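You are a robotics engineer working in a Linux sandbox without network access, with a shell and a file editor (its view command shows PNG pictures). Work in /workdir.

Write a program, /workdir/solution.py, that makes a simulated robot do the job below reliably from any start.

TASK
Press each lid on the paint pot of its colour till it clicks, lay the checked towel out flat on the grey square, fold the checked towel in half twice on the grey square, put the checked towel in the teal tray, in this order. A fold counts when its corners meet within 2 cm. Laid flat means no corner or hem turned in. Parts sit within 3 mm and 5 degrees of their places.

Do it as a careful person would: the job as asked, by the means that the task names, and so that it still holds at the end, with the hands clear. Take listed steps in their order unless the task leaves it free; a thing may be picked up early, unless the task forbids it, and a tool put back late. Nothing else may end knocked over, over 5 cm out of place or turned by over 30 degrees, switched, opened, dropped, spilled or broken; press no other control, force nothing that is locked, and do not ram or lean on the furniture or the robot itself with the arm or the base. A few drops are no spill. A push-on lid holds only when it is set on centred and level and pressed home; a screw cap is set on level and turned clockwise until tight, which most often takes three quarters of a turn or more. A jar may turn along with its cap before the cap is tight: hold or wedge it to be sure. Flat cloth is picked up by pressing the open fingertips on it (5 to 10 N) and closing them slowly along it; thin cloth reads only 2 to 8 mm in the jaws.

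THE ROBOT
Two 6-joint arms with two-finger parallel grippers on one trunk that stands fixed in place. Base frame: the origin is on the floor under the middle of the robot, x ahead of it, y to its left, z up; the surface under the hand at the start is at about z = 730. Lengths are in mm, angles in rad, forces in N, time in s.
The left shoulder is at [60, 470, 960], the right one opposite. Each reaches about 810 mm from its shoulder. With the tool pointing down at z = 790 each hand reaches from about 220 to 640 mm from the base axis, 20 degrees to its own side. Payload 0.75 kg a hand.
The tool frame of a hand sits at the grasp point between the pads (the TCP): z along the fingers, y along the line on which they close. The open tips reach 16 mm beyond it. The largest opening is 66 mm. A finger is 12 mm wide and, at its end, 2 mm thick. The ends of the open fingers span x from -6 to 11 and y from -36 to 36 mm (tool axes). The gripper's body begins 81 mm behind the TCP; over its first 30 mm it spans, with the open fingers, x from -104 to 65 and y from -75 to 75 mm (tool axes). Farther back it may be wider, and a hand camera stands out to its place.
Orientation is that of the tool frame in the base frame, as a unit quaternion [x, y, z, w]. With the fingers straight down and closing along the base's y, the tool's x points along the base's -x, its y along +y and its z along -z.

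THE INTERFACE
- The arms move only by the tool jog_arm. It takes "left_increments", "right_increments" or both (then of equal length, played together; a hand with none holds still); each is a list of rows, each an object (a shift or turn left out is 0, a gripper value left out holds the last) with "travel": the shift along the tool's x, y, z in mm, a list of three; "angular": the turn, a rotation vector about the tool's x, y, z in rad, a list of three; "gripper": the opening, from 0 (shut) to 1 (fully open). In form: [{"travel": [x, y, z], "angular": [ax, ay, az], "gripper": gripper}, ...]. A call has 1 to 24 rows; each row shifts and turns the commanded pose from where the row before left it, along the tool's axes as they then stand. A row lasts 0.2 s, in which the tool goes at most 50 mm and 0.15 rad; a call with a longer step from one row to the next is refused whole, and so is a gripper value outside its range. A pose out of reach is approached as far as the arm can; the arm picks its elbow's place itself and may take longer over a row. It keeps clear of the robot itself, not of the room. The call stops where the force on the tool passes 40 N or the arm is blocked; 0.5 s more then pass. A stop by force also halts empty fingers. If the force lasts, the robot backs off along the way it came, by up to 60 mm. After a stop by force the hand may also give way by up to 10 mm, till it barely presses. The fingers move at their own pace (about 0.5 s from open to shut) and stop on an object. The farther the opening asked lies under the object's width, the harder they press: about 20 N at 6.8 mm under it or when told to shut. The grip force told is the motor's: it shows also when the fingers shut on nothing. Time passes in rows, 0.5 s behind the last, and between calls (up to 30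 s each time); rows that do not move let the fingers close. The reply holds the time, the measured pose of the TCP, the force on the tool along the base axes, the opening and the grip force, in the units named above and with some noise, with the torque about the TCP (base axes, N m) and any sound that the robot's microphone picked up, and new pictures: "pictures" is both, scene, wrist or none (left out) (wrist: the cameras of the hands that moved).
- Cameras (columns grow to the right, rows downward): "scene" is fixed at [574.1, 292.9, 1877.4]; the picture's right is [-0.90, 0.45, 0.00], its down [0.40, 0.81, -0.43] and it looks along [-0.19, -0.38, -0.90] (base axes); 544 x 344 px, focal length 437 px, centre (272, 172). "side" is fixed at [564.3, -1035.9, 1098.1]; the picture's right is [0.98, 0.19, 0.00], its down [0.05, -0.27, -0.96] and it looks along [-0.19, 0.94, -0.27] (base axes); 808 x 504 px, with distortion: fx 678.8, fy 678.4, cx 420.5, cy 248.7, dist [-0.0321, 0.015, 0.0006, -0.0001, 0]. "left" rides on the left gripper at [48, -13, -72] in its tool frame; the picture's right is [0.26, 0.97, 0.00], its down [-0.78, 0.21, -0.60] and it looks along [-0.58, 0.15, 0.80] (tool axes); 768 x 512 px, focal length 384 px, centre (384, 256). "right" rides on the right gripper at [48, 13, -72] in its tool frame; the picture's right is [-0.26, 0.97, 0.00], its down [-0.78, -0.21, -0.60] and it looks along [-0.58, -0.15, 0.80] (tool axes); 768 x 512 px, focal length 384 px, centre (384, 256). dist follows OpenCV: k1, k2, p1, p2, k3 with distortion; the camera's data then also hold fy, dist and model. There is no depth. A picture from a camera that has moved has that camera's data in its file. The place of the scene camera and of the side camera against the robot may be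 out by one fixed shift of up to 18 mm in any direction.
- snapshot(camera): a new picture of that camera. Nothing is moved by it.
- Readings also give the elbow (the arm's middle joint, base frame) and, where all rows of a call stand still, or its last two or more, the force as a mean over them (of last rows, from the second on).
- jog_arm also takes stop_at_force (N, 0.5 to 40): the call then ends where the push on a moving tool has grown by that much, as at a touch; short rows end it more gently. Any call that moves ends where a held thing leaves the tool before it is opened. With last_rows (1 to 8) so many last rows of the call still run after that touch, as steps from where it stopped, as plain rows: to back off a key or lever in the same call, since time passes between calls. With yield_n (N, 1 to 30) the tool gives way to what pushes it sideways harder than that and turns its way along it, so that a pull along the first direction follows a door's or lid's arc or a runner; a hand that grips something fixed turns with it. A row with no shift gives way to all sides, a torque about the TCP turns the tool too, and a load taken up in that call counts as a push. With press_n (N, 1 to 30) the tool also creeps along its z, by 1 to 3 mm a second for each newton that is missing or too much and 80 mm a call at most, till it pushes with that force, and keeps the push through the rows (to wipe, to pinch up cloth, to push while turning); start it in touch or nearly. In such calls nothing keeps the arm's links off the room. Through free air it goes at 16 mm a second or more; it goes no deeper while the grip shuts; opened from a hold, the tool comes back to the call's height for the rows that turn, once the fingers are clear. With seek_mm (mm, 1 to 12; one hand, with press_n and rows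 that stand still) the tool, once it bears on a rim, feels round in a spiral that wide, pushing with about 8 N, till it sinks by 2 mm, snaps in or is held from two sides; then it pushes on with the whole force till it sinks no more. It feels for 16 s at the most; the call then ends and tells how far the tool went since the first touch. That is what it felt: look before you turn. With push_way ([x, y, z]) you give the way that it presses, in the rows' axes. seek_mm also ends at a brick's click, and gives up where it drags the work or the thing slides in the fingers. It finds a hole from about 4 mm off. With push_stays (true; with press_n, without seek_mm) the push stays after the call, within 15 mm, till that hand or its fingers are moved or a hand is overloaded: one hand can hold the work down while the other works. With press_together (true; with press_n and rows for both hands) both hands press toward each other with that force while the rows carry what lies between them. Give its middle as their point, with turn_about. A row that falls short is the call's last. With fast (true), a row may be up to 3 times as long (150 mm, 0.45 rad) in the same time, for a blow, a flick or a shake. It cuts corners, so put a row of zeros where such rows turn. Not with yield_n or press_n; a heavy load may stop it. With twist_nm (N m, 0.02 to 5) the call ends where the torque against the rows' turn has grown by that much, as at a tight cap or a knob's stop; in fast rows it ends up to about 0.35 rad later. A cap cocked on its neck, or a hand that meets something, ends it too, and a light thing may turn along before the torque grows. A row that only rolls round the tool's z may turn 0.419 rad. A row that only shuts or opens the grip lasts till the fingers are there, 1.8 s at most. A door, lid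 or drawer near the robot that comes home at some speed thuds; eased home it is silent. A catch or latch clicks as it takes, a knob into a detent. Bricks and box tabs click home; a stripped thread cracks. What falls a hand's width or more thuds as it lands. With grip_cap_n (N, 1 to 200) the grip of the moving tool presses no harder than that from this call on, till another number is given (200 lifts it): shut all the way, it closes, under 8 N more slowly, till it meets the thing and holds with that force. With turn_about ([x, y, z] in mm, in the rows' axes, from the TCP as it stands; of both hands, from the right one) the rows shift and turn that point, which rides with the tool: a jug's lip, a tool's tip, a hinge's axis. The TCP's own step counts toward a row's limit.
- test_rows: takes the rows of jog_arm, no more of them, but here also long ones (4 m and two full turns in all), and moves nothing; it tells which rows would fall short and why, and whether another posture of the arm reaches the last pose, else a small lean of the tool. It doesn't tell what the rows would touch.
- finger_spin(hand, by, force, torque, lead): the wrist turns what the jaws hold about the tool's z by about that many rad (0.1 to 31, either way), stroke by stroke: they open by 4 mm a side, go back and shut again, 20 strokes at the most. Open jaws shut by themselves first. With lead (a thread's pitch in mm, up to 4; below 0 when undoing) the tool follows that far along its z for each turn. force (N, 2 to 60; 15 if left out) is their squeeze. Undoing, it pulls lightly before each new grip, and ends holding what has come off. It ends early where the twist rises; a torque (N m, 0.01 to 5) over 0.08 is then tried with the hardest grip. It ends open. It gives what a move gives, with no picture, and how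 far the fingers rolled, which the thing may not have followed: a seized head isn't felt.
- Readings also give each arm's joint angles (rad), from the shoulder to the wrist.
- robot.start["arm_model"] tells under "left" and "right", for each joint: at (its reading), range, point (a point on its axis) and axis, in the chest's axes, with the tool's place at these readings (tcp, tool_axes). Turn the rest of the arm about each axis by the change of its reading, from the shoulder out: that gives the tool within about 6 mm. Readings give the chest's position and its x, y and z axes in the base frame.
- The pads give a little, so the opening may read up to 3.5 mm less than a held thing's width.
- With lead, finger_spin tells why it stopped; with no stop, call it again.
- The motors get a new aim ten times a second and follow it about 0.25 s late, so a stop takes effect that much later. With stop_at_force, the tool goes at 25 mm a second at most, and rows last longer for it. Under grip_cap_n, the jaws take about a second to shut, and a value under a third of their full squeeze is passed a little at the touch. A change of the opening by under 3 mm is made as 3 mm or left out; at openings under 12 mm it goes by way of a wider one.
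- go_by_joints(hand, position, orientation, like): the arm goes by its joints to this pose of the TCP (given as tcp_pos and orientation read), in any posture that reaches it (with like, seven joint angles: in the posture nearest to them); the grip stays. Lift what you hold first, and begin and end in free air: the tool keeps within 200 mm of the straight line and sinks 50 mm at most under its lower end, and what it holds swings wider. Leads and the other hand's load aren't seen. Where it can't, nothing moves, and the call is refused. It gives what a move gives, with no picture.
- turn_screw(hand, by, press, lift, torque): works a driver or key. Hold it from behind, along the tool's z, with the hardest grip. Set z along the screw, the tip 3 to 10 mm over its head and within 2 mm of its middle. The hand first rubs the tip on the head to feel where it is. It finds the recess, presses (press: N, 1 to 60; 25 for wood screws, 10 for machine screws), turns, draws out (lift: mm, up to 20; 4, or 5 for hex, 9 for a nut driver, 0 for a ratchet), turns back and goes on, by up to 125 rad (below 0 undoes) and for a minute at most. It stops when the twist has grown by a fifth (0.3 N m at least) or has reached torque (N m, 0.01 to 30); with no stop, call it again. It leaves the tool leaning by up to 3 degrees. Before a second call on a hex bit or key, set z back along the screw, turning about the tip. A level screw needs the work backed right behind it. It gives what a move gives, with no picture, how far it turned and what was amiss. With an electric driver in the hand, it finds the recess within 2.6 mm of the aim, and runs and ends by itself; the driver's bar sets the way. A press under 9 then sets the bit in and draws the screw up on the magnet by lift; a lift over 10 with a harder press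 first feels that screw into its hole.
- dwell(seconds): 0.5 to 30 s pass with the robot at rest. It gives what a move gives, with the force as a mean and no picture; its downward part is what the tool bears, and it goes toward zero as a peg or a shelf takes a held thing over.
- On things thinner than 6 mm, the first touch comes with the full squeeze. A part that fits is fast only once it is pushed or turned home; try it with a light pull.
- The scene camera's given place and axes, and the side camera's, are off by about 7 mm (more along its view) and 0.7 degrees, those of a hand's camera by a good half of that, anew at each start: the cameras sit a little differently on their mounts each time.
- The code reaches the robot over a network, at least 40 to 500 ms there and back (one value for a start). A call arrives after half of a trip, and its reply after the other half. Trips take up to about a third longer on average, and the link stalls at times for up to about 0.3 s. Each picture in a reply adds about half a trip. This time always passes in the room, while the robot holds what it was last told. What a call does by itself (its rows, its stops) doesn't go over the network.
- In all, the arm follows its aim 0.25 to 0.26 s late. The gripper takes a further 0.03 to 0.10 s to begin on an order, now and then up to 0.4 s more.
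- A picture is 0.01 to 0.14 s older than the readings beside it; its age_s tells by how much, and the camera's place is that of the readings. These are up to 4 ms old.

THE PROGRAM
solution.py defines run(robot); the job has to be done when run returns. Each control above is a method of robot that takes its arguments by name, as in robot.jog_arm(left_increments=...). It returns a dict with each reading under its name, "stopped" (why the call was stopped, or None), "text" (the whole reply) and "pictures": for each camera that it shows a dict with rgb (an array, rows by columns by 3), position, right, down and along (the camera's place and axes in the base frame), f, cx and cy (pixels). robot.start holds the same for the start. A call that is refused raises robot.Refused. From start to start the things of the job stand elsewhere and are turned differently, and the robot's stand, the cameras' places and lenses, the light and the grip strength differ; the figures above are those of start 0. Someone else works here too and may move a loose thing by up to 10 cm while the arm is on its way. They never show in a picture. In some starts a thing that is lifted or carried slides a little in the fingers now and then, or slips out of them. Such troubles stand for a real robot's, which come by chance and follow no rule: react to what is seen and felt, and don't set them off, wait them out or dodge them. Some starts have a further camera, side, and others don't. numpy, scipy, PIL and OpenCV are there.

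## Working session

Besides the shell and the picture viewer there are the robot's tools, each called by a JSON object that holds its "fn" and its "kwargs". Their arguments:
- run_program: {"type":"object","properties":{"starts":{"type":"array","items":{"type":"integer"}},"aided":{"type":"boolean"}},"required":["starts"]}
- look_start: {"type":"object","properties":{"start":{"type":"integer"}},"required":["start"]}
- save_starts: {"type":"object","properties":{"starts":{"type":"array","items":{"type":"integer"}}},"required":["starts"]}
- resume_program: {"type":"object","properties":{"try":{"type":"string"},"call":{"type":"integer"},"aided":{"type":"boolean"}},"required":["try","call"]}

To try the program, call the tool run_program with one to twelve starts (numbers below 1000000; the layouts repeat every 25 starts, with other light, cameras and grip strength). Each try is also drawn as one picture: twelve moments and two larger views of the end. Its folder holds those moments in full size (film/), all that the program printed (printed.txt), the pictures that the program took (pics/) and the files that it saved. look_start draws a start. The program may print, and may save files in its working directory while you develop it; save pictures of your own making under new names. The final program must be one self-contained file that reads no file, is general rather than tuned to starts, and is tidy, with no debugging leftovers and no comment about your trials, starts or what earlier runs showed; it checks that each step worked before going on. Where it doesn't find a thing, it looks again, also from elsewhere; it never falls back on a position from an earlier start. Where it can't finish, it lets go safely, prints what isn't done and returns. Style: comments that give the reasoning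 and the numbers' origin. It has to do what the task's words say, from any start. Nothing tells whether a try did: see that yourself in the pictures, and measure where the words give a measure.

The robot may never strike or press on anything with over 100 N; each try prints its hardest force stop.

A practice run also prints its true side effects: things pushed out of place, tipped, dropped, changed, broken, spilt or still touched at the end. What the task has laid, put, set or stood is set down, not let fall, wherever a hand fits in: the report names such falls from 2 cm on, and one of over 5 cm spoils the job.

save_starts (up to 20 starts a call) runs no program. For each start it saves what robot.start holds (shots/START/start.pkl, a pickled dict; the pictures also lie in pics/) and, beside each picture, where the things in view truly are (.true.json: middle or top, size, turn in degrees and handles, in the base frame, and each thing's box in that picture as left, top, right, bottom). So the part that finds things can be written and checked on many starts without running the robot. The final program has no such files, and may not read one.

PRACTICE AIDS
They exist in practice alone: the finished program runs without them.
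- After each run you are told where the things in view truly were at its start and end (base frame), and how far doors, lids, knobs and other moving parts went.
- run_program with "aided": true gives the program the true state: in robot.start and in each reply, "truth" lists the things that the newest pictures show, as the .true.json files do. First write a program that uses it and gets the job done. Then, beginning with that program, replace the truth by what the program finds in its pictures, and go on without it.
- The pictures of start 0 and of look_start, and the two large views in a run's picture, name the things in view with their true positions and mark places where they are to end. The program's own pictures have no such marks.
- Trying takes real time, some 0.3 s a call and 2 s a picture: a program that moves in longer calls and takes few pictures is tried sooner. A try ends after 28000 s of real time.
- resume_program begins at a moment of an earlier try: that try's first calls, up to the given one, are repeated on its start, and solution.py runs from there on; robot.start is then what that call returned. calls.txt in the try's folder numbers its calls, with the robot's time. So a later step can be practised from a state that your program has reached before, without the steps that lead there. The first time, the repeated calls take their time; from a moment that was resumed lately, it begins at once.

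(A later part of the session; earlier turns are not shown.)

```bash
cd /workdir; cat src/a_head.py src/b_arm.py
```

```text
"""Lids onto the paint pots; towel laid flat, folded twice and put in the tray.

Lengths are in mm and angles in degrees unless a name says otherwise. A hand's
pose is the point between its fingertips and the tool's axes, both as they
truly are: each arm is first calibrated on the grid of the grey square.
"""
from collections import namedtuple
from functools import cached_property
from itertools import permutations, product

import cv2
import numpy as np
from scipy import ndimage
from scipy.optimize import least_squares
from scipy.spatial.transform import Rotation

TABLE = 730.0
UP = np.array([0.0, 0.0, 1.0])
TIP = 16.0  # the fingertips lie this far beyond the TCP
OPEN = 66.0  # the widest opening

# Sizes of the things, measured in the pictures.
SQUARE = np.array([500.0, 560.0])  # the grey square, along x and y
GRID = 50.0  # the pitch of its grid ...
GRID_START = np.array([35.0, 40.0])  # ... and its first lines, from the near right corner


class Unfinished(Exception):
    """A step cannot be completed."""


# ---------------------------------------------------------------- geometry

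def vec(*values):
    return np.array(values, float)


def at(xy, z):
    return vec(xy[0], xy[1], z)


def norm(v):
    return float(np.linalg.norm(v))


def unit(v):
    return np.asarray(v, float) / max(norm(v), 1e-9)


def across(v):
    """The plane vector v turned a quarter turn to the left."""
    return vec(-v[1], v[0])


def bearing(v):
    return float(np.degrees(np.arctan2(v[1], v[0])))


def heading(angle):
    return vec(np.cos(np.radians(angle)), np.sin(np.radians(angle)))


def wrap(value, period=360.0):
    return (value + period / 2) % period - period / 2


def turn(rotvec):
    return Rotation.from_rotvec(rotvec).as_matrix()


def rotvec(matrix):
    return Rotation.from_matrix(matrix).as_rotvec()


def tool(yaw, lean=0.0, towards=None):
    """Tool axes with the hand camera facing yaw and the tips swung out by lean.

    The tips swing towards yaw unless told otherwise, which keeps both at one height.
    """
    axis = -across(heading(yaw if towards is None else towards))
    return (turn(at(axis, 0) * np.radians(lean)) @ turn(UP * np.radians(yaw))
            @ np.diag([-1.0, 1.0, -1.0]))


def tilt_and_yaw(axes):
    """Tool axes split into a turn about a level axis (x and y, rad) and the yaw of the upright hand."""
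    axis = np.cross(-UP, axes[:, 2])
    tilt = unit(axis) * np.arctan2(norm(axis), -axes[2, 2])
    return tilt[:2], bearing(-(turn(-tilt) @ axes)[:2, 0])


def white_of(pixels):
    """The colour of white under this light: the mean of the brighter, nearly grey pixels."""
    pixels = pixels.reshape(-1, 3)
    level = pixels.mean(1)
    greyish = (np.ptp(pixels, axis=1) < 0.22 * level) & (pixels.max(1) < 252)
    if greyish.sum() < 50:
        return np.full(3, 200.0)
    pixels, level = pixels[greyish], level[greyish]
    return pixels[level >= np.percentile(level, 70)].mean(0)


class View:
    """A picture with its camera's pose."""

    def __init__(self, picture):
        self.rgb = np.asarray(picture["rgb"])
        self.f = float(picture["f"])
        self.centre = vec(picture["cx"], picture["cy"]) - 0.5  # pixel middles are whole numbers here
        self.position = np.array(picture["position"], float)
        self.axes = np.column_stack([picture["right"], picture["down"], picture["along"]]).astype(float)
        self.free = np.ones(self.rgb.shape[:2], bool)  # pixels that the robot does not hide
        self.white = white_of(self.rgb[::4, ::4].astype(np.float32))
        self.classes = None  # what it shows of the towel, once worked out

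    def project(self, points):
        local = (np.asarray(points, float) - self.position) @ self.axes
        return local[..., :2] / np.maximum(local[..., 2:], 1e-3) * self.f + self.centre

    def hide(self, hulls):
        """Mark what lies behind the convex hulls of these sets of points as not seen."""
        hidden = np.zeros(self.free.shape, np.uint8)
        for hull in hulls:
            local = (hull - self.position) @ self.axes
            edges = np.concatenate([local + (other - local) * t for other in local for t in np.linspace(0, 1, 9)])
            edges = edges[edges[:, 2] > 4]  # the part in front of the lens
            if len(edges):
                outline = edges[:, :2] / edges[:, 2:] * self.f + self.centre
                cv2.fillConvexPoly(hidden, cv2.convexHull(outline.astype(np.int32)), 1)
        self.free &= hidden == 0

    def rays(self, pixels):
        plane = (np.asarray(pixels, float) - self.centre) / self.f
        return np.concatenate([plane, np.ones_like(plane[..., :1])], -1) @ self.axes.T

    def on_plane(self, pixels, z):
        rays = self.rays(pixels)
        return self.position[:2] + rays[..., :2] * (z - self.position[2]) / np.minimum(rays[..., 2:], -1e-3)

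    def pixels(self):
        rows, cols = np.indices(self.rgb.shape[:2])
        return np.dstack([cols, rows])

    @staticmethod
    def cells(low, high, cell, z):
        """Points of the plane z between two corners, indexed [x, y]."""
        x, y = np.meshgrid(np.arange(low[0], high[0], cell), np.arange(low[1], high[1], cell), indexing="ij")
        return np.dstack([x, y, np.full_like(x, z)])

    def sample(self, image, points):
        """An image of this view's size at the pixels of points; 0 outside."""
        uv = np.clip(self.project(points), -9, 9999).astype(np.float32)
        return cv2.remap(np.asarray(image, np.float32), uv if uv.ndim == 3 else uv[None], None, cv2.INTER_LINEAR)

    def from_above(self, low, high, cell=1.0, z=TABLE):
        """The plane z between two corners, and which of its cells are seen."""
        points = self.cells(low, high, cell, z)
        return self.sample(self.rgb, points), self.sample(self.free, points) > 0.99

# ---------------------------------------------------------------- the arms

JOINTS = [0, 1, 3, 4, 5, 6]  # the third of the seven readings belongs to no joint
# How far off the calibration's unknowns are likely to be: six joint zeros, the
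# hand camera's turn and shift on its mount, and the shift of the whole arm.
SPREAD = np.r_[np.radians([1.5, 0.5, 0.6, 3, 2.5, 3]), np.radians([0.4] * 3), [4.0] * 3, 15, 15, 1.5]
# How far each joint trails its command, measured by stepping it to and fro.
FRICTION = np.radians([0.1, 0.3, 0.38, 0.15, 0.18, 0.1])
# From shoulder to wrist the links are 606 mm long. Short of 580 the elbow keeps
# enough bend to be steered, and short of 550 enough for fine work.
STRETCH, EASY_STRETCH = 580.0, 550.0
ROLL = 160.0  # the hand turns half a turn either way from the arm's bearing; this leaves a margin


class Arm:
    """One arm's kinematics, and the errors that lie between its readings and the truth."""

    def __init__(self, name, start):
        model = start["arm_model"][name]
        chest = np.array(start["chest position"], float)
        self.name = name
        self.axis = np.array([unit(model["axis"][j]) for j in JOINTS])
        self.point = np.array([model["point"][j] for j in JOINTS]) + chest
        self.zero = np.array([model["at"][j] for j in JOINTS])
        self.range = np.array([model["range"][j] for j in JOINTS])
        self.tcp = np.array(model["tcp"]) + chest
        self.axes = Rotation.from_matrix(model["tool_axes"]).as_matrix()
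        self.shoulder = self.point[1]
        self.error = np.zeros(len(SPREAD))
        self.sightings = []
        self.lead = np.zeros(6)  # by how much each joint's command is ahead of the joint
        self.update(start)

    def update(self, reply):
        self.read_tcp = np.array(reply[self.name + "_tcp_pos"], float)
        self.read_axes = Rotation.from_quat(reply[self.name + "_orientation"]).as_matrix()
        self.joints = np.array(reply[self.name + "_joint angles"], float)[JOINTS]
        self.elbow = np.array(reply[self.name + "_elbow"], float)
        self.width = reply[self.name + "_gripper_width"]
        self.squeeze = reply[self.name + "_grip_force"]
        self.force = np.array(reply[self.name + "_ft_force"], float)

    def forward(self, joints):
        """The TCP, the tool's axes and the Jacobian at these joint angles."""
        spin, shift, axes, points = np.eye(3), np.zeros(3), [], []
        steps = turn(self.axis * (joints - self.zero)[:, None])
        for axis, point, step in zip(self.axis, self.point, steps):
            axes.append(spin @ axis)
            points.append(spin @ point + shift)
            shift = shift + spin @ (point - step @ point)
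            spin = spin @ step
        tcp = spin @ self.tcp + shift
        return tcp, spin @ self.axes, np.vstack([np.cross(axes, tcp - np.array(points)).T, np.transpose(axes)])

    def inverse(self, tcp, axes):
        """Joint angles for a pose, elbow up, or None where it is out of reach."""
        way = tcp - 200 * axes[:, 2] - self.shoulder  # the wrist lies 200 mm behind the TCP
        waist = np.arctan2(way[1], way[0])
        roll = np.radians(wrap(bearing(axes[:2, 1]) - 90 - np.degrees(waist)))
        joints = vec(waist * self.axis[0, 2], 0.4, 1.7, 0, 1.0, roll * -self.axis[0, 2])
        weight = np.repeat([1.0, 200.0], 3)
        for _ in range(40):
            here, here_axes, jacobian = self.forward(joints)
            miss = np.r_[tcp - here, rotvec(axes @ here_axes.T)] * weight
            if norm(miss) < 0.02:
                inside = np.all((joints > self.range[:, 0]) & (joints < self.range[:, 1]))
                return joints if inside else None
            jacobian = jacobian * weight[:, None]
            step = np.linalg.solve(jacobian.T @ jacobian + 4 * np.eye(6), jacobian.T @ miss)
            joints = joints + step * min(1.0, 0.4 / np.abs(step).max())
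        return None

    def correction(self, joints, error=None):
        """The turn and shift that take a read pose to the true one at these joint angles."""
        error = self.error if error is None else error
        tcp, axes, _ = self.forward(joints)
        true_tcp, true_axes, _ = self.forward(joints + error[:6])
        spin = true_axes @ axes.T
        return spin, true_tcp + error[12:] - spin @ tcp

    def pose(self):
        spin, shift = self.correction(self.joints)
        axes = spin @ self.read_axes
        return spin @ self.read_tcp + shift + TIP * axes[:, 2], axes

    @property
    def tip(self):
        return self.pose()[0]

    def as_read(self, tip, axes):
        """What TCP and axes will read when the hand truly has this pose."""
        tcp = tip - TIP * axes[:, 2]
        joints = self.inverse(tcp - self.error[12:], axes)
        spin, shift = self.correction(self.joints if joints is None else joints - self.error[:6])
        return spin.T @ (tcp - shift), spin.T @ axes

    def with_lead(self, poses):
        """The commands for a run of read poses: each joint is led by its friction, the way it is to go."""
        commands, last = [], None
        for tcp, axes in poses:
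            joints = self.inverse(tcp, axes)
            if joints is not None:
                # The shoulder's friction grows with its load, and so with the reach.
                friction = FRICTION + np.eye(6)[1] * np.radians(0.0017) * norm((tcp - self.shoulder)[:2])
                if last is not None:
                    # A very small turn takes up only part of the lead, so that it cannot overshoot by much.
                    self.lead = np.clip(self.lead + 4 * (joints - last), -friction, friction)
                last = joints
            twist = self.forward(self.joints if last is None else last)[2] @ self.lead
            commands.append((tcp + twist[:3], turn(twist[3:]) @ axes))
        return commands

    def stretch(self, tip, axes):
        return norm(tip - (200 + TIP) * axes[:, 2] - self.shoulder)

    def lean_for(self, tip, stretch=STRETCH):
        """The least lean with which the arm reaches tip."""
        needed = [self.stretch(tip, tool(self.bearing(tip), lean)) for lean in range(71)]
        return next((lean for lean, s in enumerate(needed) if s < stretch), int(np.argmin(needed)))

    def eased(self, tcp, axes, stretch):
        """The pose leaned about the fingertips until it needs no more than this stretch: a straight elbow locks."""
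        tip = tcp + TIP * axes[:, 2]
        outward = turn(at(-across(heading(self.bearing(tip))), 0) * np.radians(0.25))
        while stretch < self.stretch(tip, axes) > self.stretch(tip, outward @ axes):
            axes = outward @ axes
        return tip - TIP * axes[:, 2], axes

    def distance(self, points):
        return np.linalg.norm(points[..., :2] - self.shoulder[:2], axis=-1)

    def bearing(self, point):
        return bearing(np.asarray(point)[:2] - self.shoulder[:2])

    def reaching(self, tip, yaw=None):
        """A pose at tip, as upright as the reach allows and as near to yaw as the wrist's stops do."""
        towards = self.bearing(tip)
        roll = 0.0 if yaw is None else np.clip(wrap(yaw - towards), -ROLL, ROLL)
        return tip, tool(towards + roll, self.lean_for(tip), towards)

    def ends(self, start, end):
        """Two poses as position, tilt and yaw (rad), the yaw going the long way if the wrist's stop is in the short."""
        (tilt, yaw), (end_tilt, end_yaw) = tilt_and_yaw(start[1]), tilt_and_yaw(end[1])
        change, swing = wrap(end_yaw - yaw), self.bearing(end[0]) - self.bearing(start[0])
        if abs(change - swing) > 15:
            change = wrap(end_yaw - self.bearing(end[0])) - wrap(yaw - self.bearing(start[0])) + swing
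        return np.r_[start[0], tilt, np.radians(yaw)], np.r_[end[0], end_tilt, np.radians(yaw + change)]

    def camera(self, reading, error=None):
        """The hand camera's true position and axes, from the readings that came with a picture."""
        error = self.error if error is None else error
        joints, hand_axes, position, axes = reading
        spin, shift = self.correction(joints, error)
        return (spin @ (position + hand_axes @ error[9:12]) + shift,
                spin @ turn(hand_axes @ error[6:9]) @ axes)

    def hulls(self):
        """Sets of points whose convex hulls cover the fingers, the hand and the forearm."""
        tip, axes = self.pose()
        fingers = [[(x, side * (self.width / 2 + y), z - TIP) for z, xs, ys in FINGER for x in xs for y in ys]
                   for side in (-1, 1)]
        ball = 55 * np.vstack([np.eye(3), -np.eye(3)])
        forearm = np.vstack([tip - (200 + TIP) * axes[:, 2] + ball, self.elbow + ball])
        return [tip + np.array(points) @ axes.T for points in fingers + [HULL]] + [forearm]

    def view(self, picture, other):
        """A hand camera's picture with its true pose, and its fingers and the other arm masked out."""
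        view = View(picture)
        view.reading = (self.joints, self.read_axes, view.position, view.axes)
        view.position, view.axes = self.camera(view.reading)
        view.tip, view.hand_axes = self.pose()
        view.hide(self.hulls()[:2] + other.hulls())
        return view

    def calibrate(self, reading=None, position=None, axes=None):
        """Refit the errors, with one more sighting of where the camera truly was."""
        if reading is not None:
            self.sightings.append((reading, position, axes))

        def misses(scaled):
            out = [scaled]
            for reading, position, axes in self.sightings:
                model_position, model_axes = self.camera(reading, scaled * SPREAD)
                # The grid gives the camera to about 0.5 mm and 0.1 degrees.
                out += [(model_position - position) / 0.5, np.degrees(rotvec(model_axes @ axes.T)) / 0.1]
            return np.concatenate(out)

        self.error = least_squares(misses, self.error / SPREAD, loss="soft_l1", f_scale=3.0).x * SPREAD


# The fingers widen from the tips to their roots: tool z, then the spans in x and y.
FINGER = [(17.5, (-7.5, 9), (-1.5, 4)), (-45, (-34, 36), (-1.5, 24)), (-80, (-34, 36), (-1.5, 40))]

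# The hand's outermost points in tool axes, from the fingertips: the box on its
# bracket, the finger rail, the camera and the wrist.
HULL = np.array([(x, side * y, z) for side in (-1, 1) for xs, y, zs in (
    ((-110, -65), 25, (-100, -151)), ((-22, 22), 75, (-97, -127)), ((65,), 30, (-78, -104)),
    ((-35, 35), 35, (-160, -230))) for x in xs for z in zs])
# The room: the wall and its sill in x from the square's corner; the robot's own bench.
WALL, SILL, SILL_Z = 515.0, 462.0, 900.0
BENCH_X, BENCH_Z = 178.0, 832.0
OVER_ALL = 850.0  # fingertips at this height clear everything on the counter


class Rig:
    """Both arms, moved by their true poses."""

    def __init__(self, robot):
        self.robot = robot
        self.left, self.right = Arm("left", robot.start), Arm("right", robot.start)
        self.corner = None  # the grey square's near right corner
        self.scene_corner = None  # the same, as the scene camera has it
        self.snaps = 0  # how many have been heard

    def jog(self, rows, **options):
        """Play rows, given for each arm, in calls of at most 24."""
        count = max(len(r) for r in rows.values())
        for first in range(0, count, 24):
            reply = self.robot.jog_arm(
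                **{arm.name + "_increments": r[first:first + 24] for arm, r in rows.items()}, **options)
            self.left.update(reply)
            self.right.update(reply)
            self.snaps += any(line.startswith("heard") and ("snap" in line or "click" in line)
                              for line in reply["text"].splitlines())
            trace(self, rows, reply, options)
            if reply["stopped"]:
                for arm in rows:  # a stop sets the command to where the hand is
                    arm.lead = np.zeros(6)
                break
        return reply

    def move(self, paths, step=45.0, width=None, rest=0, **options):
        """Take each arm through its poses, starting from where it is read to be.

        The arms pass their n-th poses together; step is the most that a row of 0.2 s goes.
        """
        paths = {arm: path if isinstance(path, list) else [path] for arm, path in paths.items()}
        legs = [dict(zip(paths, goals)) for goals in zip(*paths.values())]
        poses = {arm: [(arm.read_tcp, arm.read_axes)] for arm in paths}
        for leg in legs:
            self.extend(poses, {arm: arm.as_read(*goal) for arm, goal in leg.items()}, step, 0.13, STRETCH + 12)
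        if len(legs) > 1 and any(arm.inverse(*pose) is None for arm in poses for pose in poses[arm]):
            # Rows are relative, so one that falls short would shift all later legs: start each afresh.
            for leg in legs:
                reply = self.move(leg, step, width, rest * (leg is legs[-1]), **options)
                if reply["stopped"]:
                    break
            return reply
        led = {arm: arm.with_lead(poses[arm]) for arm in paths}
        commands = {arm: led[arm][:1] for arm in paths}
        for goals in list(zip(*led.values()))[1:]:
            self.extend(commands, dict(zip(led, goals)), 49.9, 0.145, np.inf)  # the limits of a row
        rows = {arm: [{"travel": (axes.T @ (next_tcp - tcp)).tolist(), "angular": rotvec(axes.T @ next_axes).tolist()}
                      for (tcp, axes), (next_tcp, next_axes) in zip(path, path[1:])] + [{} for _ in range(rest)]
                for arm, path in commands.items()}
        if width is not None:
            for arm_rows in rows.values():
                arm_rows[0]["gripper"] = width / OPEN
        return self.jog(rows, **options)

    @staticmethod
    def extend(paths, goals, step, radians, stretch):
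        """Continue each arm's list of poses to its goal, all in the same number of even steps."""
        ends = {arm: arm.ends(path[-1], goals[arm]) for arm, path in paths.items()}
        count = int(max(np.ceil(max(norm((end - start)[:3]) / step, norm((end - start)[3:]) / radians, 0.5))
                        for start, end in ends.values()))
        while True:
            more = {arm: [arm.eased(x[:3], turn(at(x[3:5], 0)) @ tool(np.degrees(x[5])), stretch)
                          for x in np.linspace(start, end, count + 1)] for arm, (start, end) in ends.items()}
            if count > 200 or all(norm(rotvec(a[1].T @ b[1])) <= radians
                                  for path in more.values() for a, b in zip(path, path[1:])):
                break
            count += 1
        for arm, path in more.items():
            paths[arm] += path[1:]

    def settle(self, poses, within=2.0, degrees=1.0, tries=5, **options):
        """Joint friction leaves a hand some mm short: ask for the rest until it is there."""
        for attempt in range(tries + 1):
            off = {}
            for arm, (tip, axes) in poses.items():
                here, here_axes = arm.pose()
                if norm(tip - here) > within or np.degrees(norm(rotvec(axes @ here_axes.T))) > degrees:
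                    off[arm] = (tip, axes)
            if not off or attempt == tries:
                return not off
            self.move(off, step=20.0, **options)

    def room(self, arm, tip, axes):
        """By how many mm a pose is clear of the furniture and of the arm's own limits."""
        tcp = tip - TIP * axes[:, 2]
        joints = arm.inverse(tcp, axes)
        if joints is None:
            return -100.0
        x, _, z = (tip + HULL @ axes.T).T
        ahead = self.corner[0] + np.where(z > SILL_Z - 20, SILL, WALL) - x
        behind = np.maximum(x - BENCH_X, z - BENCH_Z) + 8  # the robot keeps off its bench by itself
        stops = np.minimum(joints - arm.range[:, 0], arm.range[:, 1] - joints)
        return min(ahead.min(), behind.min(), z.min() - 755,  # the tray's rim
                   600 - arm.stretch(tip, axes),
                   2 * np.degrees(stops.min()), np.degrees(abs(joints[4])))  # a straight wrist cannot be steered

    def best_axes(self, arm, tip, options):
        """Of (cost, axes) options the cheapest that has room at tip and on the last 45 mm before it."""
        best, least = None, np.inf
        for cost, axes in sorted(options, key=lambda option: option[0]):
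            if cost < least:
                room = min(self.room(arm, tip - back * axes[:, 2], axes) for back in (0, 45))
                cost += 6 * max(0.0, 14 - room) + 30 * max(0.0, 5 - room)
                cost += max(0.0, arm.stretch(tip, axes) - EASY_STRETCH)
                if cost < least:
                    best, least = axes, cost
        return best

    def level(self, arm, tip, yaw):
        """The most upright pose at tip with both fingertips at one height."""
        return tip, self.best_axes(arm, tip, [(abs(lean), tool(yaw, lean)) for lean in range(-45, 46, 3)])

    def press(self, arm, rows, force, **options):
        """Play rows while pushing straight down."""
        return self.jog({arm: rows}, press_n=force, push_way=(arm.pose()[1].T @ -UP).tolist(), **options)

    def travel(self, arm, tip, axes, height=OVER_ALL, **options):
        """Go to a pose over the top of things, turning the hand only well away from sill and bench."""
        def stage(point):
            return vec(np.clip(point[0], 270, self.corner[0] + 300), point[1], max(point[2], height))

        here, here_axes = arm.pose()
        path = [(here - np.clip(height - here[2], 0, 45) * here_axes[:, 2], here_axes), (stage(here), here_axes),
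                (stage(tip), axes), (tip, axes)]
        path = [pose for pose, before in zip(path, [(here, here_axes)] + path)
                if norm(pose[0] - before[0]) > 1 or pose[1] is not before[1]]
        return self.move({arm: path}, **options)

    def grip(self, arms, *widths, **options):
        return self.jog({arm: [{"gripper": w / OPEN} for w in widths] for arm in arms}, **options)

    def look(self, arm):
        """A picture from a hand at rest."""
        reply = self.jog({arm: [{}]}, pictures="wrist")
        return arm.view(reply["pictures"][arm.name], self.right if arm is self.left else self.left)

    def overview(self):
        """A picture from the scene camera, shifted to agree with the arms and with these masked out."""
        view = View(self.robot.snapshot(camera="scene")["pictures"]["scene"])
        if self.scene_corner is not None:
            view.position += at(self.corner - self.scene_corner, 0)
            view.hide(self.left.hulls() + self.right.hulls())
        return view
```

```bash
cd /workdir; cat src/f_clothsee.py src/f_clothsee2.py src/f_tray.py src/i_main.py dev/devlog.py dev/tw2.py dev/both.py mk.py
```

```text
# ---------------------------------------------------------------- seeing the towel

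TOWEL = vec(275.0, 395.0)
CLOTH_Z = TABLE + 2  # the top of one layer
CELL = 1.5  # of the towel's map


def stripes_in(rgb, white):
    """The towel's red checks: more red than green, but as much blue as green, unlike wood or paint."""
    red, green, blue = np.moveaxis(np.log((rgb + 2) / white), -1, 0)
    return (red - green > 0.1) & (abs(green - blue) < 0.3 * (red - green) + 0.06) & (red > -1.5)


def disc(radius):
    size = 2 * int(round(radius / CELL)) + 1
    return cv2.getStructuringElement(cv2.MORPH_ELLIPSE, (size, size))


def morph(mask, operation, radius):
    return cv2.morphologyEx(mask.astype(np.uint8), operation, disc(radius)) > 0


class Tip(namedtuple("Tip", "point inward angle")):
    """A convex corner of the outline, which may well be just a fold."""

    @property
    def error(self):
        """A rank below that of any corner that the stripes prove; the squarer, the better."""
        return 8 + abs(self.angle - 80) / 15


class Outline:
    """The towel's outline on the counter: what is cloth in all the views that show it."""

    def __init__(self, views, corner, tray):
        self.low, high = corner + (-70, -470), corner + SQUARE + (15, 15)
        self.cells = View.cells(self.low, high, CELL, CLOTH_Z)
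        place = self.cells[..., :2] - corner
        self.dark = np.all((place > 5) & (place < SQUARE - 5), 2) | (tray.outside(self.cells) < -10)  # the ground
        self.seen, self.stripes, bare = (np.zeros(self.dark.shape, bool) for _ in range(3))
        self.redness = np.zeros(self.dark.shape)
        for view in views:
            view.classes = view.classes or self.classify(view)
            cloth, stripes, seen, redness = view.classes
            self.redness = np.where(self.seen, self.redness, redness)
            self.seen |= seen
            self.stripes |= stripes
            bare |= seen & ~cloth
        labels, count = ndimage.label(morph(self.seen & ~bare, cv2.MORPH_OPEN, 3))
        red = np.bincount(labels[self.stripes], minlength=count + 2)[1:]
        self.found = red.max() * CELL ** 2 > 300
        self.mask = ndimage.binary_fill_holes(labels == 1 + red.argmax()) & self.found
        self.area = self.mask.sum() * CELL ** 2
        self.points = self.cells[self.mask][:, :2]
        self.edge = self.trace_edge() if self.found else np.zeros((0, 2))

    def classify(self, view):
        """Which cells a view shows as cloth, as stripe, and at all.

        The towel's white is warmer than the square's grey by 0.2 in log(red / blue), in shadow too,
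        and than the tray by more. From the white counter it hardly differs: there the stripes must tell.
        """
        rgb = view.sample(cv2.GaussianBlur(view.rgb.astype(np.float32), (0, 0), 0.7), self.cells) + 2
        rays = self.cells - view.position
        seen = (view.sample(view.free, self.cells) > 0.99) & (-rays[..., 2] > 0.5 * np.linalg.norm(rays, axis=2))
        stripes = morph(stripes_in(rgb, view.white) & seen, cv2.MORPH_OPEN, 1.5)
        checks = morph(stripes, cv2.MORPH_CLOSE, 24)
        between = checks & ~morph(stripes, cv2.MORPH_DILATE, 3) & seen
        if between.sum() < 30:
            return stripes, stripes, seen, 0.0
        warmth, level = np.log(rgb[..., 0] / rgb[..., 2]), rgb[..., 0]
        warm = (warmth > np.median(warmth[between]) - 0.1) & (level > 0.3 * np.median(level[between]))
        near = morph(checks, cv2.MORPH_DILATE, 45)
        redness = np.log(rgb[..., 0] / rgb[..., 1])
        redness = (redness - np.median(redness[between])) * (stripes_in(rgb, view.white) | self.dark)
        return np.where(self.dark, warm & near, morph(checks, cv2.MORPH_DILATE, 5)) & seen, stripes, seen, redness

    def trace_edge(self):
        """The outline as points 1 mm apart, anticlockwise."""
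        contours, _ = cv2.findContours(self.mask.astype(np.uint8), cv2.RETR_EXTERNAL, cv2.CHAIN_APPROX_NONE)
        edge = self.low + CELL * max(contours, key=len)[:, 0, ::-1]
        edge = ndimage.gaussian_filter1d(edge, 1.5, axis=0, mode="wrap")
        length = np.r_[0, np.cumsum(np.linalg.norm(np.diff(edge, axis=0), axis=1))]
        edge = np.column_stack([np.interp(np.arange(0, length[-1]), length, edge[:, k]) for k in (0, 1)])
        return edge if cv2.contourArea(edge.astype(np.float32), True) > 0 else edge[::-1]

    def value(self, image, points):
        index = np.round((np.asarray(points)[..., :2] - self.low) / CELL).astype(int)
        index = np.clip(index, 0, np.array(image.shape) - 1)
        return image[index[..., 0], index[..., 1]]

    def covers(self, points):
        return self.value(self.mask, points)

    @cached_property
    def checks(self):
        return Checks(self)

    def beyond(self, ignore):
        """A point just past the longest stretch where the towel runs out of the views, or None.

        Stretches near the points to ignore are left out.
        """
        unseen = morph(~self.seen, cv2.MORPH_OPEN, 3)
        border = self.mask & morph(unseen, cv2.MORPH_DILATE, 7)
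        for point in ignore:
            border &= np.linalg.norm(self.cells[..., :2] - point[:2], axis=2) > 150
        labels, count = ndimage.label(border)
        if not count:
            return None
        longest = labels == 1 + np.bincount(labels.ravel())[1:].argmax()
        return self.cells[morph(longest, cv2.MORPH_DILATE, 90) & unseen][:, :2].mean(0)

    def tips(self, span=35):
        """The outline's convex corners, where they are in full view."""
        if len(self.edge) < 4 * span:
            return []
        back, ahead = (np.roll(self.edge, k, 0) - self.edge for k in (span, -span))
        first = np.degrees(np.arctan2(ahead[:, 1], ahead[:, 0]))
        angle = (np.degrees(np.arctan2(back[:, 1], back[:, 0])) - first) % 360
        sharpest = (angle == ndimage.minimum_filter1d(angle, span, mode="wrap")) & (angle < 140)
        clear = morph(self.seen, cv2.MORPH_ERODE, 6)
        return [Tip(self.edge[k], heading(first[k] + angle[k] / 2), angle[k])
                for k in np.flatnonzero(sharpest) if self.value(clear, self.edge[k])]

    def handles(self):
        """The true corners, and the tips that are not among them."""
        corners = self.checks.corners
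        return corners + [tip for tip in self.tips() if all(norm(tip.point - corner.point) > 25 for corner in corners)]

    def quadrangle(self):
        """Four lines fitted to the outline: their corners, and how far the outline strays from corners and lines.

        The corners run anticlockwise and begin with a long side.
        """
        corners = cv2.boxPoints(cv2.minAreaRect(self.edge.astype(np.float32))).astype(float)
        if cv2.contourArea(corners.astype(np.float32), True) < 0:
            corners = corners[::-1]
        if norm(corners[1] - corners[0]) < norm(corners[2] - corners[1]):
            corners = np.roll(corners, 1, 0)
        sides = np.roll(corners, -1, 0) - corners
        nearest = np.argmin([(self.edge - c) @ across(unit(side)) for c, side in zip(corners, sides)], 0)
        normals, offsets, wave = [], [], 0.0
        for k, (corner, side) in enumerate(zip(corners, sides)):
            share = (self.edge - corner) @ side / (side @ side)
            points = self.edge[(nearest == k) & (abs(share - 0.5) < 0.5 - 25 / norm(side))]
            if len(points) < 10:
                return corners, np.inf, np.inf
            line = cv2.fitLine(points.astype(np.float32), cv2.DIST_L1, 0, 0.01, 0.01).ravel()
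            normals.append(across(line[:2]))
            offsets.append(normals[-1] @ line[2:])
            wave = max(wave, abs(points @ normals[-1] - offsets[-1]).max())
        corners = np.array([np.linalg.lstsq([normals[k - 1], normals[k]], [offsets[k - 1], offsets[k]])[0] for k in range(4)])
        return corners, max(np.linalg.norm(self.edge - corner, axis=1).min() for corner in corners), wave
# ---------------------------------------------------------------- reading the towel's checks

PITCH = 39.5
# How far the stripes run on past their last crossing, at the one end or the other. At the short hems this
# differs from the long ones: so the stripes tell a corner from a fold, and a corner's two hems apart.
AT_SHORT_HEM, AT_LONG_HEM = vec(7.2, 34), vec(14.7, 24.5)


class Corner(namedtuple("Corner", "point along side hem error")):
    """A true corner of the towel, with the directions of its long and its short hem.

    hem holds a point for each stripe as far as the long hem lies open; error is by how much the margins are off.
    """

    @property
    def inward(self):
        return unit(self.along + self.side)


class Checks:
    """The crossings of the stripes in a map of the towel, and what they tell of its top layer."""

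    def __init__(self, outline):
        self.outline = outline
        # log(red / green) is 0 for the white, 0.16 for a stripe and 0.9 for a crossing, in sun and shadow alike.
        redness = ndimage.gaussian_filter(outline.redness * morph(outline.mask, cv2.MORPH_DILATE, 4), 0.7)
        self.stripes = redness > 0.08
        labels, count = ndimage.label(redness > 0.45)
        large = 1 + np.flatnonzero(np.bincount(labels.ravel(), minlength=count + 1)[1:] * CELL ** 2 > 20)
        self.points = outline.low + CELL * np.reshape(ndimage.center_of_mass(redness, labels, large), (-1, 2))
        self.links = [[other for other in self.points if self.linked(point, other)] for point in self.points]

    def linked(self, first, second):
        """Whether a stripe, straight or a little bowed, joins two crossings."""
        step, share = second - first, np.linspace(0.15, 0.85, 15)[:, None]
        return 22 < norm(step) < 48 and any(
            self.outline.value(self.stripes, first + share * (step + bow * (1 - share) * across(step))).all()
            for bow in (0, -0.3, 0.3))

    def nearest(self, point):
        return np.linalg.norm(self.points - point, axis=1).argmin()

    def row(self, point, way):
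        """The crossings from point on along one stripe."""
        row = [point]
        while len(row) < 10:
            ahead = [other for other in self.links[self.nearest(row[-1])] if unit(other - row[-1]) @ way > 0.93]
            if not ahead:
                break
            way = unit(ahead[0] - row[-1])
            row.append(ahead[0])
        return np.array(row)

    def margin(self, point, way):
        """How far the stripe runs on from a crossing; very far if its end is hidden."""
        path = point + np.outer(np.arange(0, 46, 0.5), way)
        band = self.outline.value(self.stripes, path[:, None] + np.outer((-2, 0, 2), across(way))).any(1)
        end = np.r_[band, False].argmin() / 2
        return end if self.outline.value(self.outline.seen, point + (end + 4) * way) else 99.0

    def hem(self, point, along, side):
        """The ends of the stripes along a long hem, as far as these go on ending alike."""
        row = self.row(point, along)
        ways = [-side] + [across(unit(step)) * np.sign(along @ across(side)) for step in np.diff(row, axis=0)]
        margins = np.array([self.margin(*pair) for pair in zip(row, ways)])
        count = 1 + np.flatnonzero(abs(margins - margins[0]) < 7).max()
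        return (row + margins[0] * np.array(ways))[:count]

    @cached_property
    def corners(self):
        """The true corners that lie open on the counter, the surest first."""
        found = []
        for point, links in zip(self.points, self.links):
            for first, second in permutations(links, 2):
                along, side = unit(first - point), unit(second - point)
                if abs(along @ side) > 0.35:
                    continue
                short, long = (vec(self.margin(point, -way), self.margin(other, -way))
                               for way, other in ((along, second), (side, first)))
                error = sum(abs(margins[:, None] - true).mean(0).min()
                            for margins, true in ((short, AT_SHORT_HEM), (long, AT_LONG_HEM)))
                tip = point - short.mean() * along - long.mean() * side
                outside = [tip + length * a - 12 * b for a, b in permutations((along, side)) for length in (0, 15, 30)]
                if error < 7 and not self.outline.covers(outside).any():
                    found.append(Corner(tip, along, side, self.hem(point, along, side), error))
        found.sort(key=lambda corner: corner.error - 9 * (len(corner.hem) > 7))  # a short hem has only 7 stripes
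        return [corner for k, corner in enumerate(found)
                if all(norm(corner.point - other.point) > 25 for other in found[:k])]

    def on_top(self, corner):
        """Whether a corner's long hem is seen to run on over other cloth."""
        return self.outline.covers(corner.hem - 14 * corner.side).any()

    def whole_hems(self):
        """The long hems that lie open from corner to corner, each as its right and its left end."""
        hems = []
        for corner in self.corners:
            if len(corner.hem) >= 9:
                way = unit(corner.hem[-1] - corner.hem[-3])
                end = corner.hem[-1] + way * (TOWEL[1] - norm(corner.hem[0] - corner.point) - PITCH * (len(corner.hem) - 1))
                ends = [other for other in self.corners + [tip for tip in self.outline.tips() if tip.angle > 55]
                        if norm(other.point - end) < 22]
                if ends and all(norm(corner.point - other.point) > 25 for hem in hems for other in hem):
                    hems.append(sorted((corner, ends[0]), key=lambda tip: tip.point[1]))
        return hems

    def halfway(self, guess, way):
        """guess, moved along way to where there is as much cloth on the one side as on the other."""
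        point = self.points[self.nearest(guess)]
        rows = [self.row(point, side * way) for side in (1, -1)]
        ahead, behind = (PITCH * len(row) + AT_LONG_HEM[abs(AT_LONG_HEM - self.margin(row[-1], side * way)).argmin()]
                         for row, side in zip(rows, (1, -1)))
        whole = abs(ahead + behind - 8 * PITCH - AT_LONG_HEM.sum()) < 1
        return guess + whole * ((point - guess) @ way + (ahead - behind) / 2) * way
# ---------------------------------------------------------------- seeing the tray

TRAY, TRAY_RIM, TRAY_FLOOR = vec(215.0, 280.0), 25.0, 4.0  # its size, and heights over the counter


class Tray(namedtuple("Tray", "middle way")):
    """The tray's middle, and the direction of its length towards the left."""

    def outside(self, points):
        """How far points lie outside the rim; negative inside it."""
        return np.max(abs((points[..., :2] - self.middle) @ np.array([across(self.way), self.way]).T) - TRAY / 2, -1)


def find_tray(view, corner):
    """The tray, or None; corner is the square's as this view has it.

    The rim's rectangle is placed to take in most teal and least else, so part of the tray may be hidden.
    """
    cell, low = 3.0, corner + (-60, -560)
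    rgb, seen = view.from_above(low, corner + (SILL - 20, SQUARE[1]), cell, TABLE + TRAY_RIM - 5)  # the sill hides more
    hue, chroma = hue_chroma(rgb, view.white)
    teal = (abs(wrap(hue - 190)) < 16) & (chroma > 0.3 * (rgb / view.white).max(2)) & seen
    votes = (teal - 0.5 * (seen & ~teal)).astype(np.float32)
    offsets = cell * (np.indices((121, 121)).transpose(1, 2, 0) - 60)
    best = 0.25 * TRAY.prod() / cell ** 2, None
    for angle in range(0, 180, 2):
        way = heading(angle)
        inside = (abs(offsets @ way) < TRAY[1] / 2) & (abs(offsets @ across(way)) < TRAY[0] / 2)
        score = cv2.filter2D(votes, -1, inside.astype(np.float32), borderType=cv2.BORDER_CONSTANT)
        if score.max() > best[0]:
            best = score.max(), Tray(low + cell * vec(*np.unravel_index(score.argmax(), score.shape)), way)
    return best[1]


# ---------------------------------------------------------------- the job

TOWEL_STEPS = ["lay the towel flat", "fold it in half", "fold it again", "put it in the tray"]


def run(robot):
    rig = Rig(robot)
    towel, lids = Towel(rig), None
    try:
        calibrate(rig)
        save_state(rig)
        lids = Lids(rig, towel)
        lids.run()
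        say('LIDS DONE')
        towel.run()
        print("Done: the lids are on, and the towel lies folded in the tray.")
    except (Unfinished, robot.Refused) as reason:
        say('UNFINISHED', reason)
        steps = ["press on the %s lid" % colour for colour in PAINTS if lids is None or colour not in lids.closed]
        print("Stopped, since %s. Not done: %s." % (reason, "; ".join(steps + TOWEL_STEPS[towel.steps_done:])))
    if lids is not None:
        towel.let_go()
        lids.let_go()
        for arm in (rig.left, rig.right):
            towel.park(arm)
import pickle, time, sys
np.set_printoptions(precision=1,suppress=True,linewidth=220)
_f=open('log.txt','w'); LOG=[]; _N=[0]; _T=[time.time()]
def say(*a): print(*a,file=_f,flush=True)
def trace(rig,rows,reply,options):
    _N[0]+=1; fr=sys._getframe(2); names=[]
    while fr and len(names)<3:
        if fr.f_code.co_name not in('jog','move','<module>'): names.append(fr.f_code.co_name)
        if fr.f_code.co_name=='run': break
        fr=fr.f_back
    for arm in rows:
        tip,R=arm.pose()
        say('#%d'%_N[0],'/'.join(names[::-1]),arm.name[0],'t=%.0f/%.0f'%(reply['time_s'],time.time()-_T[0]),tip,'roll %.1f lean %.0f'%(np.degrees(np.arcsin(R[2,1])),np.degrees(np.arccos(min(1,-R[2,2])))),'F',arm.force.round().astype(int),'w',arm.width,arm.squeeze,('STOP '+reply['stopped'].split(':',1)[-1][:44] if reply['stopped'] else ''),*[l[:170] for l in reply['text'].split('\n') if ('sound' in l or 'short' in l or 'click' in l or 'heard' in l)])
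    if reply.get('truth'): rig.truth={t['name']:t for t in reply['truth']} if not hasattr(rig,'truth') else {**rig.truth,**{t['name']:t for t in reply['truth']}}
_view=Arm.view; _V=[0]
def view(self,picture,other):
    v=_view(self,picture,other); _V[0]+=1
    with open('v%03d_%s.pkl'%(_N[0],self.name),'wb') as f:
        pickle.dump(dict(jpg=None,position=v.position,axes=v.axes,tip=v.tip,hand_axes=v.hand_axes,width=self.width,reading=v.reading,read_position=picture['position'],free=np.packbits(v.free),corner=_RIG[0].corner,truth=getattr(_RIG[0],'truth',None),png=cv2.imencode('.png',v.rgb[...,::-1])[1]),f)
    return v
Arm.view=view
_RIG=[None]; _init=Rig.__init__; _ov=Rig.overview
def init(self,robot):
    _init(self,robot); _RIG[0]=self
    if robot.start.get('truth'): self.truth={t['name']:t for t in robot.start['truth']}
Rig.__init__=init
def truth_towel(rig,note=''):
    if not hasattr(rig,'truth'): return
    r=rig.robot.snapshot(camera='scene'); _N[0]+=1
    rig.truth={**getattr(rig,'truth',{}),**{t['name']:t for t in r['truth']}}; t=rig.truth['checked towel']
    C=np.array(t['own_corners'])+at(rig.corner+SQUARE/2-rig.truth['grey square']['top'][:2],0); say('#%d'%_N[0],'TOWEL',note,(C-at(rig.corner,730)).astype(int).tolist(),t['lies_open'],t['top_z'],'edges',np.linalg.norm(C-np.roll(C,-1,0),axis=1))
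    if note[:4]=='step' and note!='step0': say('PAIRS',note,[int(norm(C[a]-C[b])) for a,b in((0,1),(3,2),(0,3),(1,2),(0,2),(1,3))])
    return C
def save_state(rig):
    say('STATE',_N[0],repr(dict(corner=rig.corner.round(2).tolist(),scene=rig.scene_corner.tolist(),left=rig.left.error.round(5).tolist(),right=rig.right.error.round(5).tolist())))
def load_state(rig,s):
    rig.corner=np.array(s['corner']);rig.scene_corner=np.array(s.get('scene',s['corner']));rig.left.error=np.array(s['left']);rig.right.error=np.array(s['right'])
def show_outline(o,views,crop=True,name=''):
    img=np.zeros(o.mask.shape+(3,),np.float32); best=np.zeros(o.mask.shape)
    for v in views:
        seen=v.sample(v.free,o.cells)>0.99; q=seen/np.linalg.norm(o.cells-v.position,axis=2)
        m=q>best; img[m]=v.sample(v.rgb,o.cells)[m]; best=np.maximum(best,q)
    img=cv2.resize(img[...,::-1].astype(np.uint8),None,fx=2,fy=2)
    px=lambda p:tuple(((np.asarray(p)[:2]-o.low)/CELL*2+0.5)[::-1].astype(int).tolist())
    for p in o.edge[::3]: cv2.circle(img,px(p),0,(0,255,0),-1)
    for t in o.tips(): cv2.line(img,px(t.point),px(t.point+30*t.inward),(255,100,0),2)
    if o.found:
        for c in o.checks.corners:
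            cv2.polylines(img,[np.array([px(p) for p in [c.point,*c.hem]])],False,(0,200,0),3); cv2.circle(img,px(c.point),7,(255,0,0),-1); cv2.putText(img,'%.0f'%c.error,px(c.point+35*c.inward),0,0.9,(255,0,0),2)
        for a,b in o.checks.whole_hems(): cv2.line(img,px(a.point+20*a.inward),px(b.point+20*b.inward),(255,0,255),2)
    if crop and o.found:
        a=px(o.points.min(0)-30);b=px(o.points.max(0)+30); img=img[max(0,a[1]):b[1],max(0,a[0]):b[0]]
    img=img.copy(); cv2.putText(img,name,(3,18),0,0.7,(0,255,255),2)
    return img
def debug(o,views):
    cv2.imwrite('o%03d.png'%_N[0],show_outline(o,views))
    say('OUTLINE',_N[0],int(o.area),[((t[0]-_RIG[0].corner).astype(int).tolist(),int(t.error)) for t in (o.handles() if o.found else [])])

_RNG=np.random.default_rng(int(time.time()*1e3)%2**31)
def VARIANT(): return [10,20][_RNG.integers(2)]
CAP=720
HALF,QUARTER,STORED=Shape(TOWEL/(2,1),20,25,28,25),Shape(TOWEL/2,20,25,28,25),Shape(TOWEL/2,60,60,60,60)
_tr=trace
def trace(rig,rows,reply,options):
    _tr(rig,rows,reply,options); rig.t=reply['time_s']
_sp=Towel.spread
def sp(self,o):
    if self.rig.t>CAP: raise Unfinished('time cap')
    _sp(self,o)
Towel.spread=sp
def run(robot):
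    rig=Rig(robot); towel=Towel(rig)
    try:
        calibrate(rig); save_state(rig); towel.run(); print('DONE', rig.t); say('ALLDONE',rig.t)
    except (Unfinished, robot.Refused) as reason:
        say('UNFINISHED', reason); print(reason)
    truth_towel(rig,'step3')
_lr=Lids.run
def lr(self):
    try: _lr(self)
    except Unfinished as e: say('LIDS FAILED',e); print('LIDS FAILED',e)
Lids.run=lr
import sys,glob,pickle,re
args=sys.argv[1:]; extra=''
if '--from' in args:
    i=args.index('--from'); run=args[i+1]; del args[i:i+2]
    s=int(run.split('start')[1])%25
    d=pickle.load(open(f'/workdir/shots/{s}/start.pkl','rb'))
    st=[l for l in open(f'/workdir/runs/{run}/log.txt') if l.startswith('STATE')][0].split(' ',2)[2]
    extra=f"\nMODEL={d['arm_model']!r}\nSTATE={st}\ndef resumed(robot):\n    robot.start['arm_model']=MODEL; robot.start['chest position']=[0,0,960]\n    rig=Rig(robot); load_state(rig,STATE); save_state(rig); return rig\n"
parts=[open(p).read() for p in sorted(glob.glob('/workdir/src/*.py'))]
parts+= [open('/workdir/dev/devlog.py').read(),extra]+[open(p).read() for p in args]
s='\n'.join(parts); compile(s,'s','exec'); open('/workdir/solution.py','w').write(s)
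```

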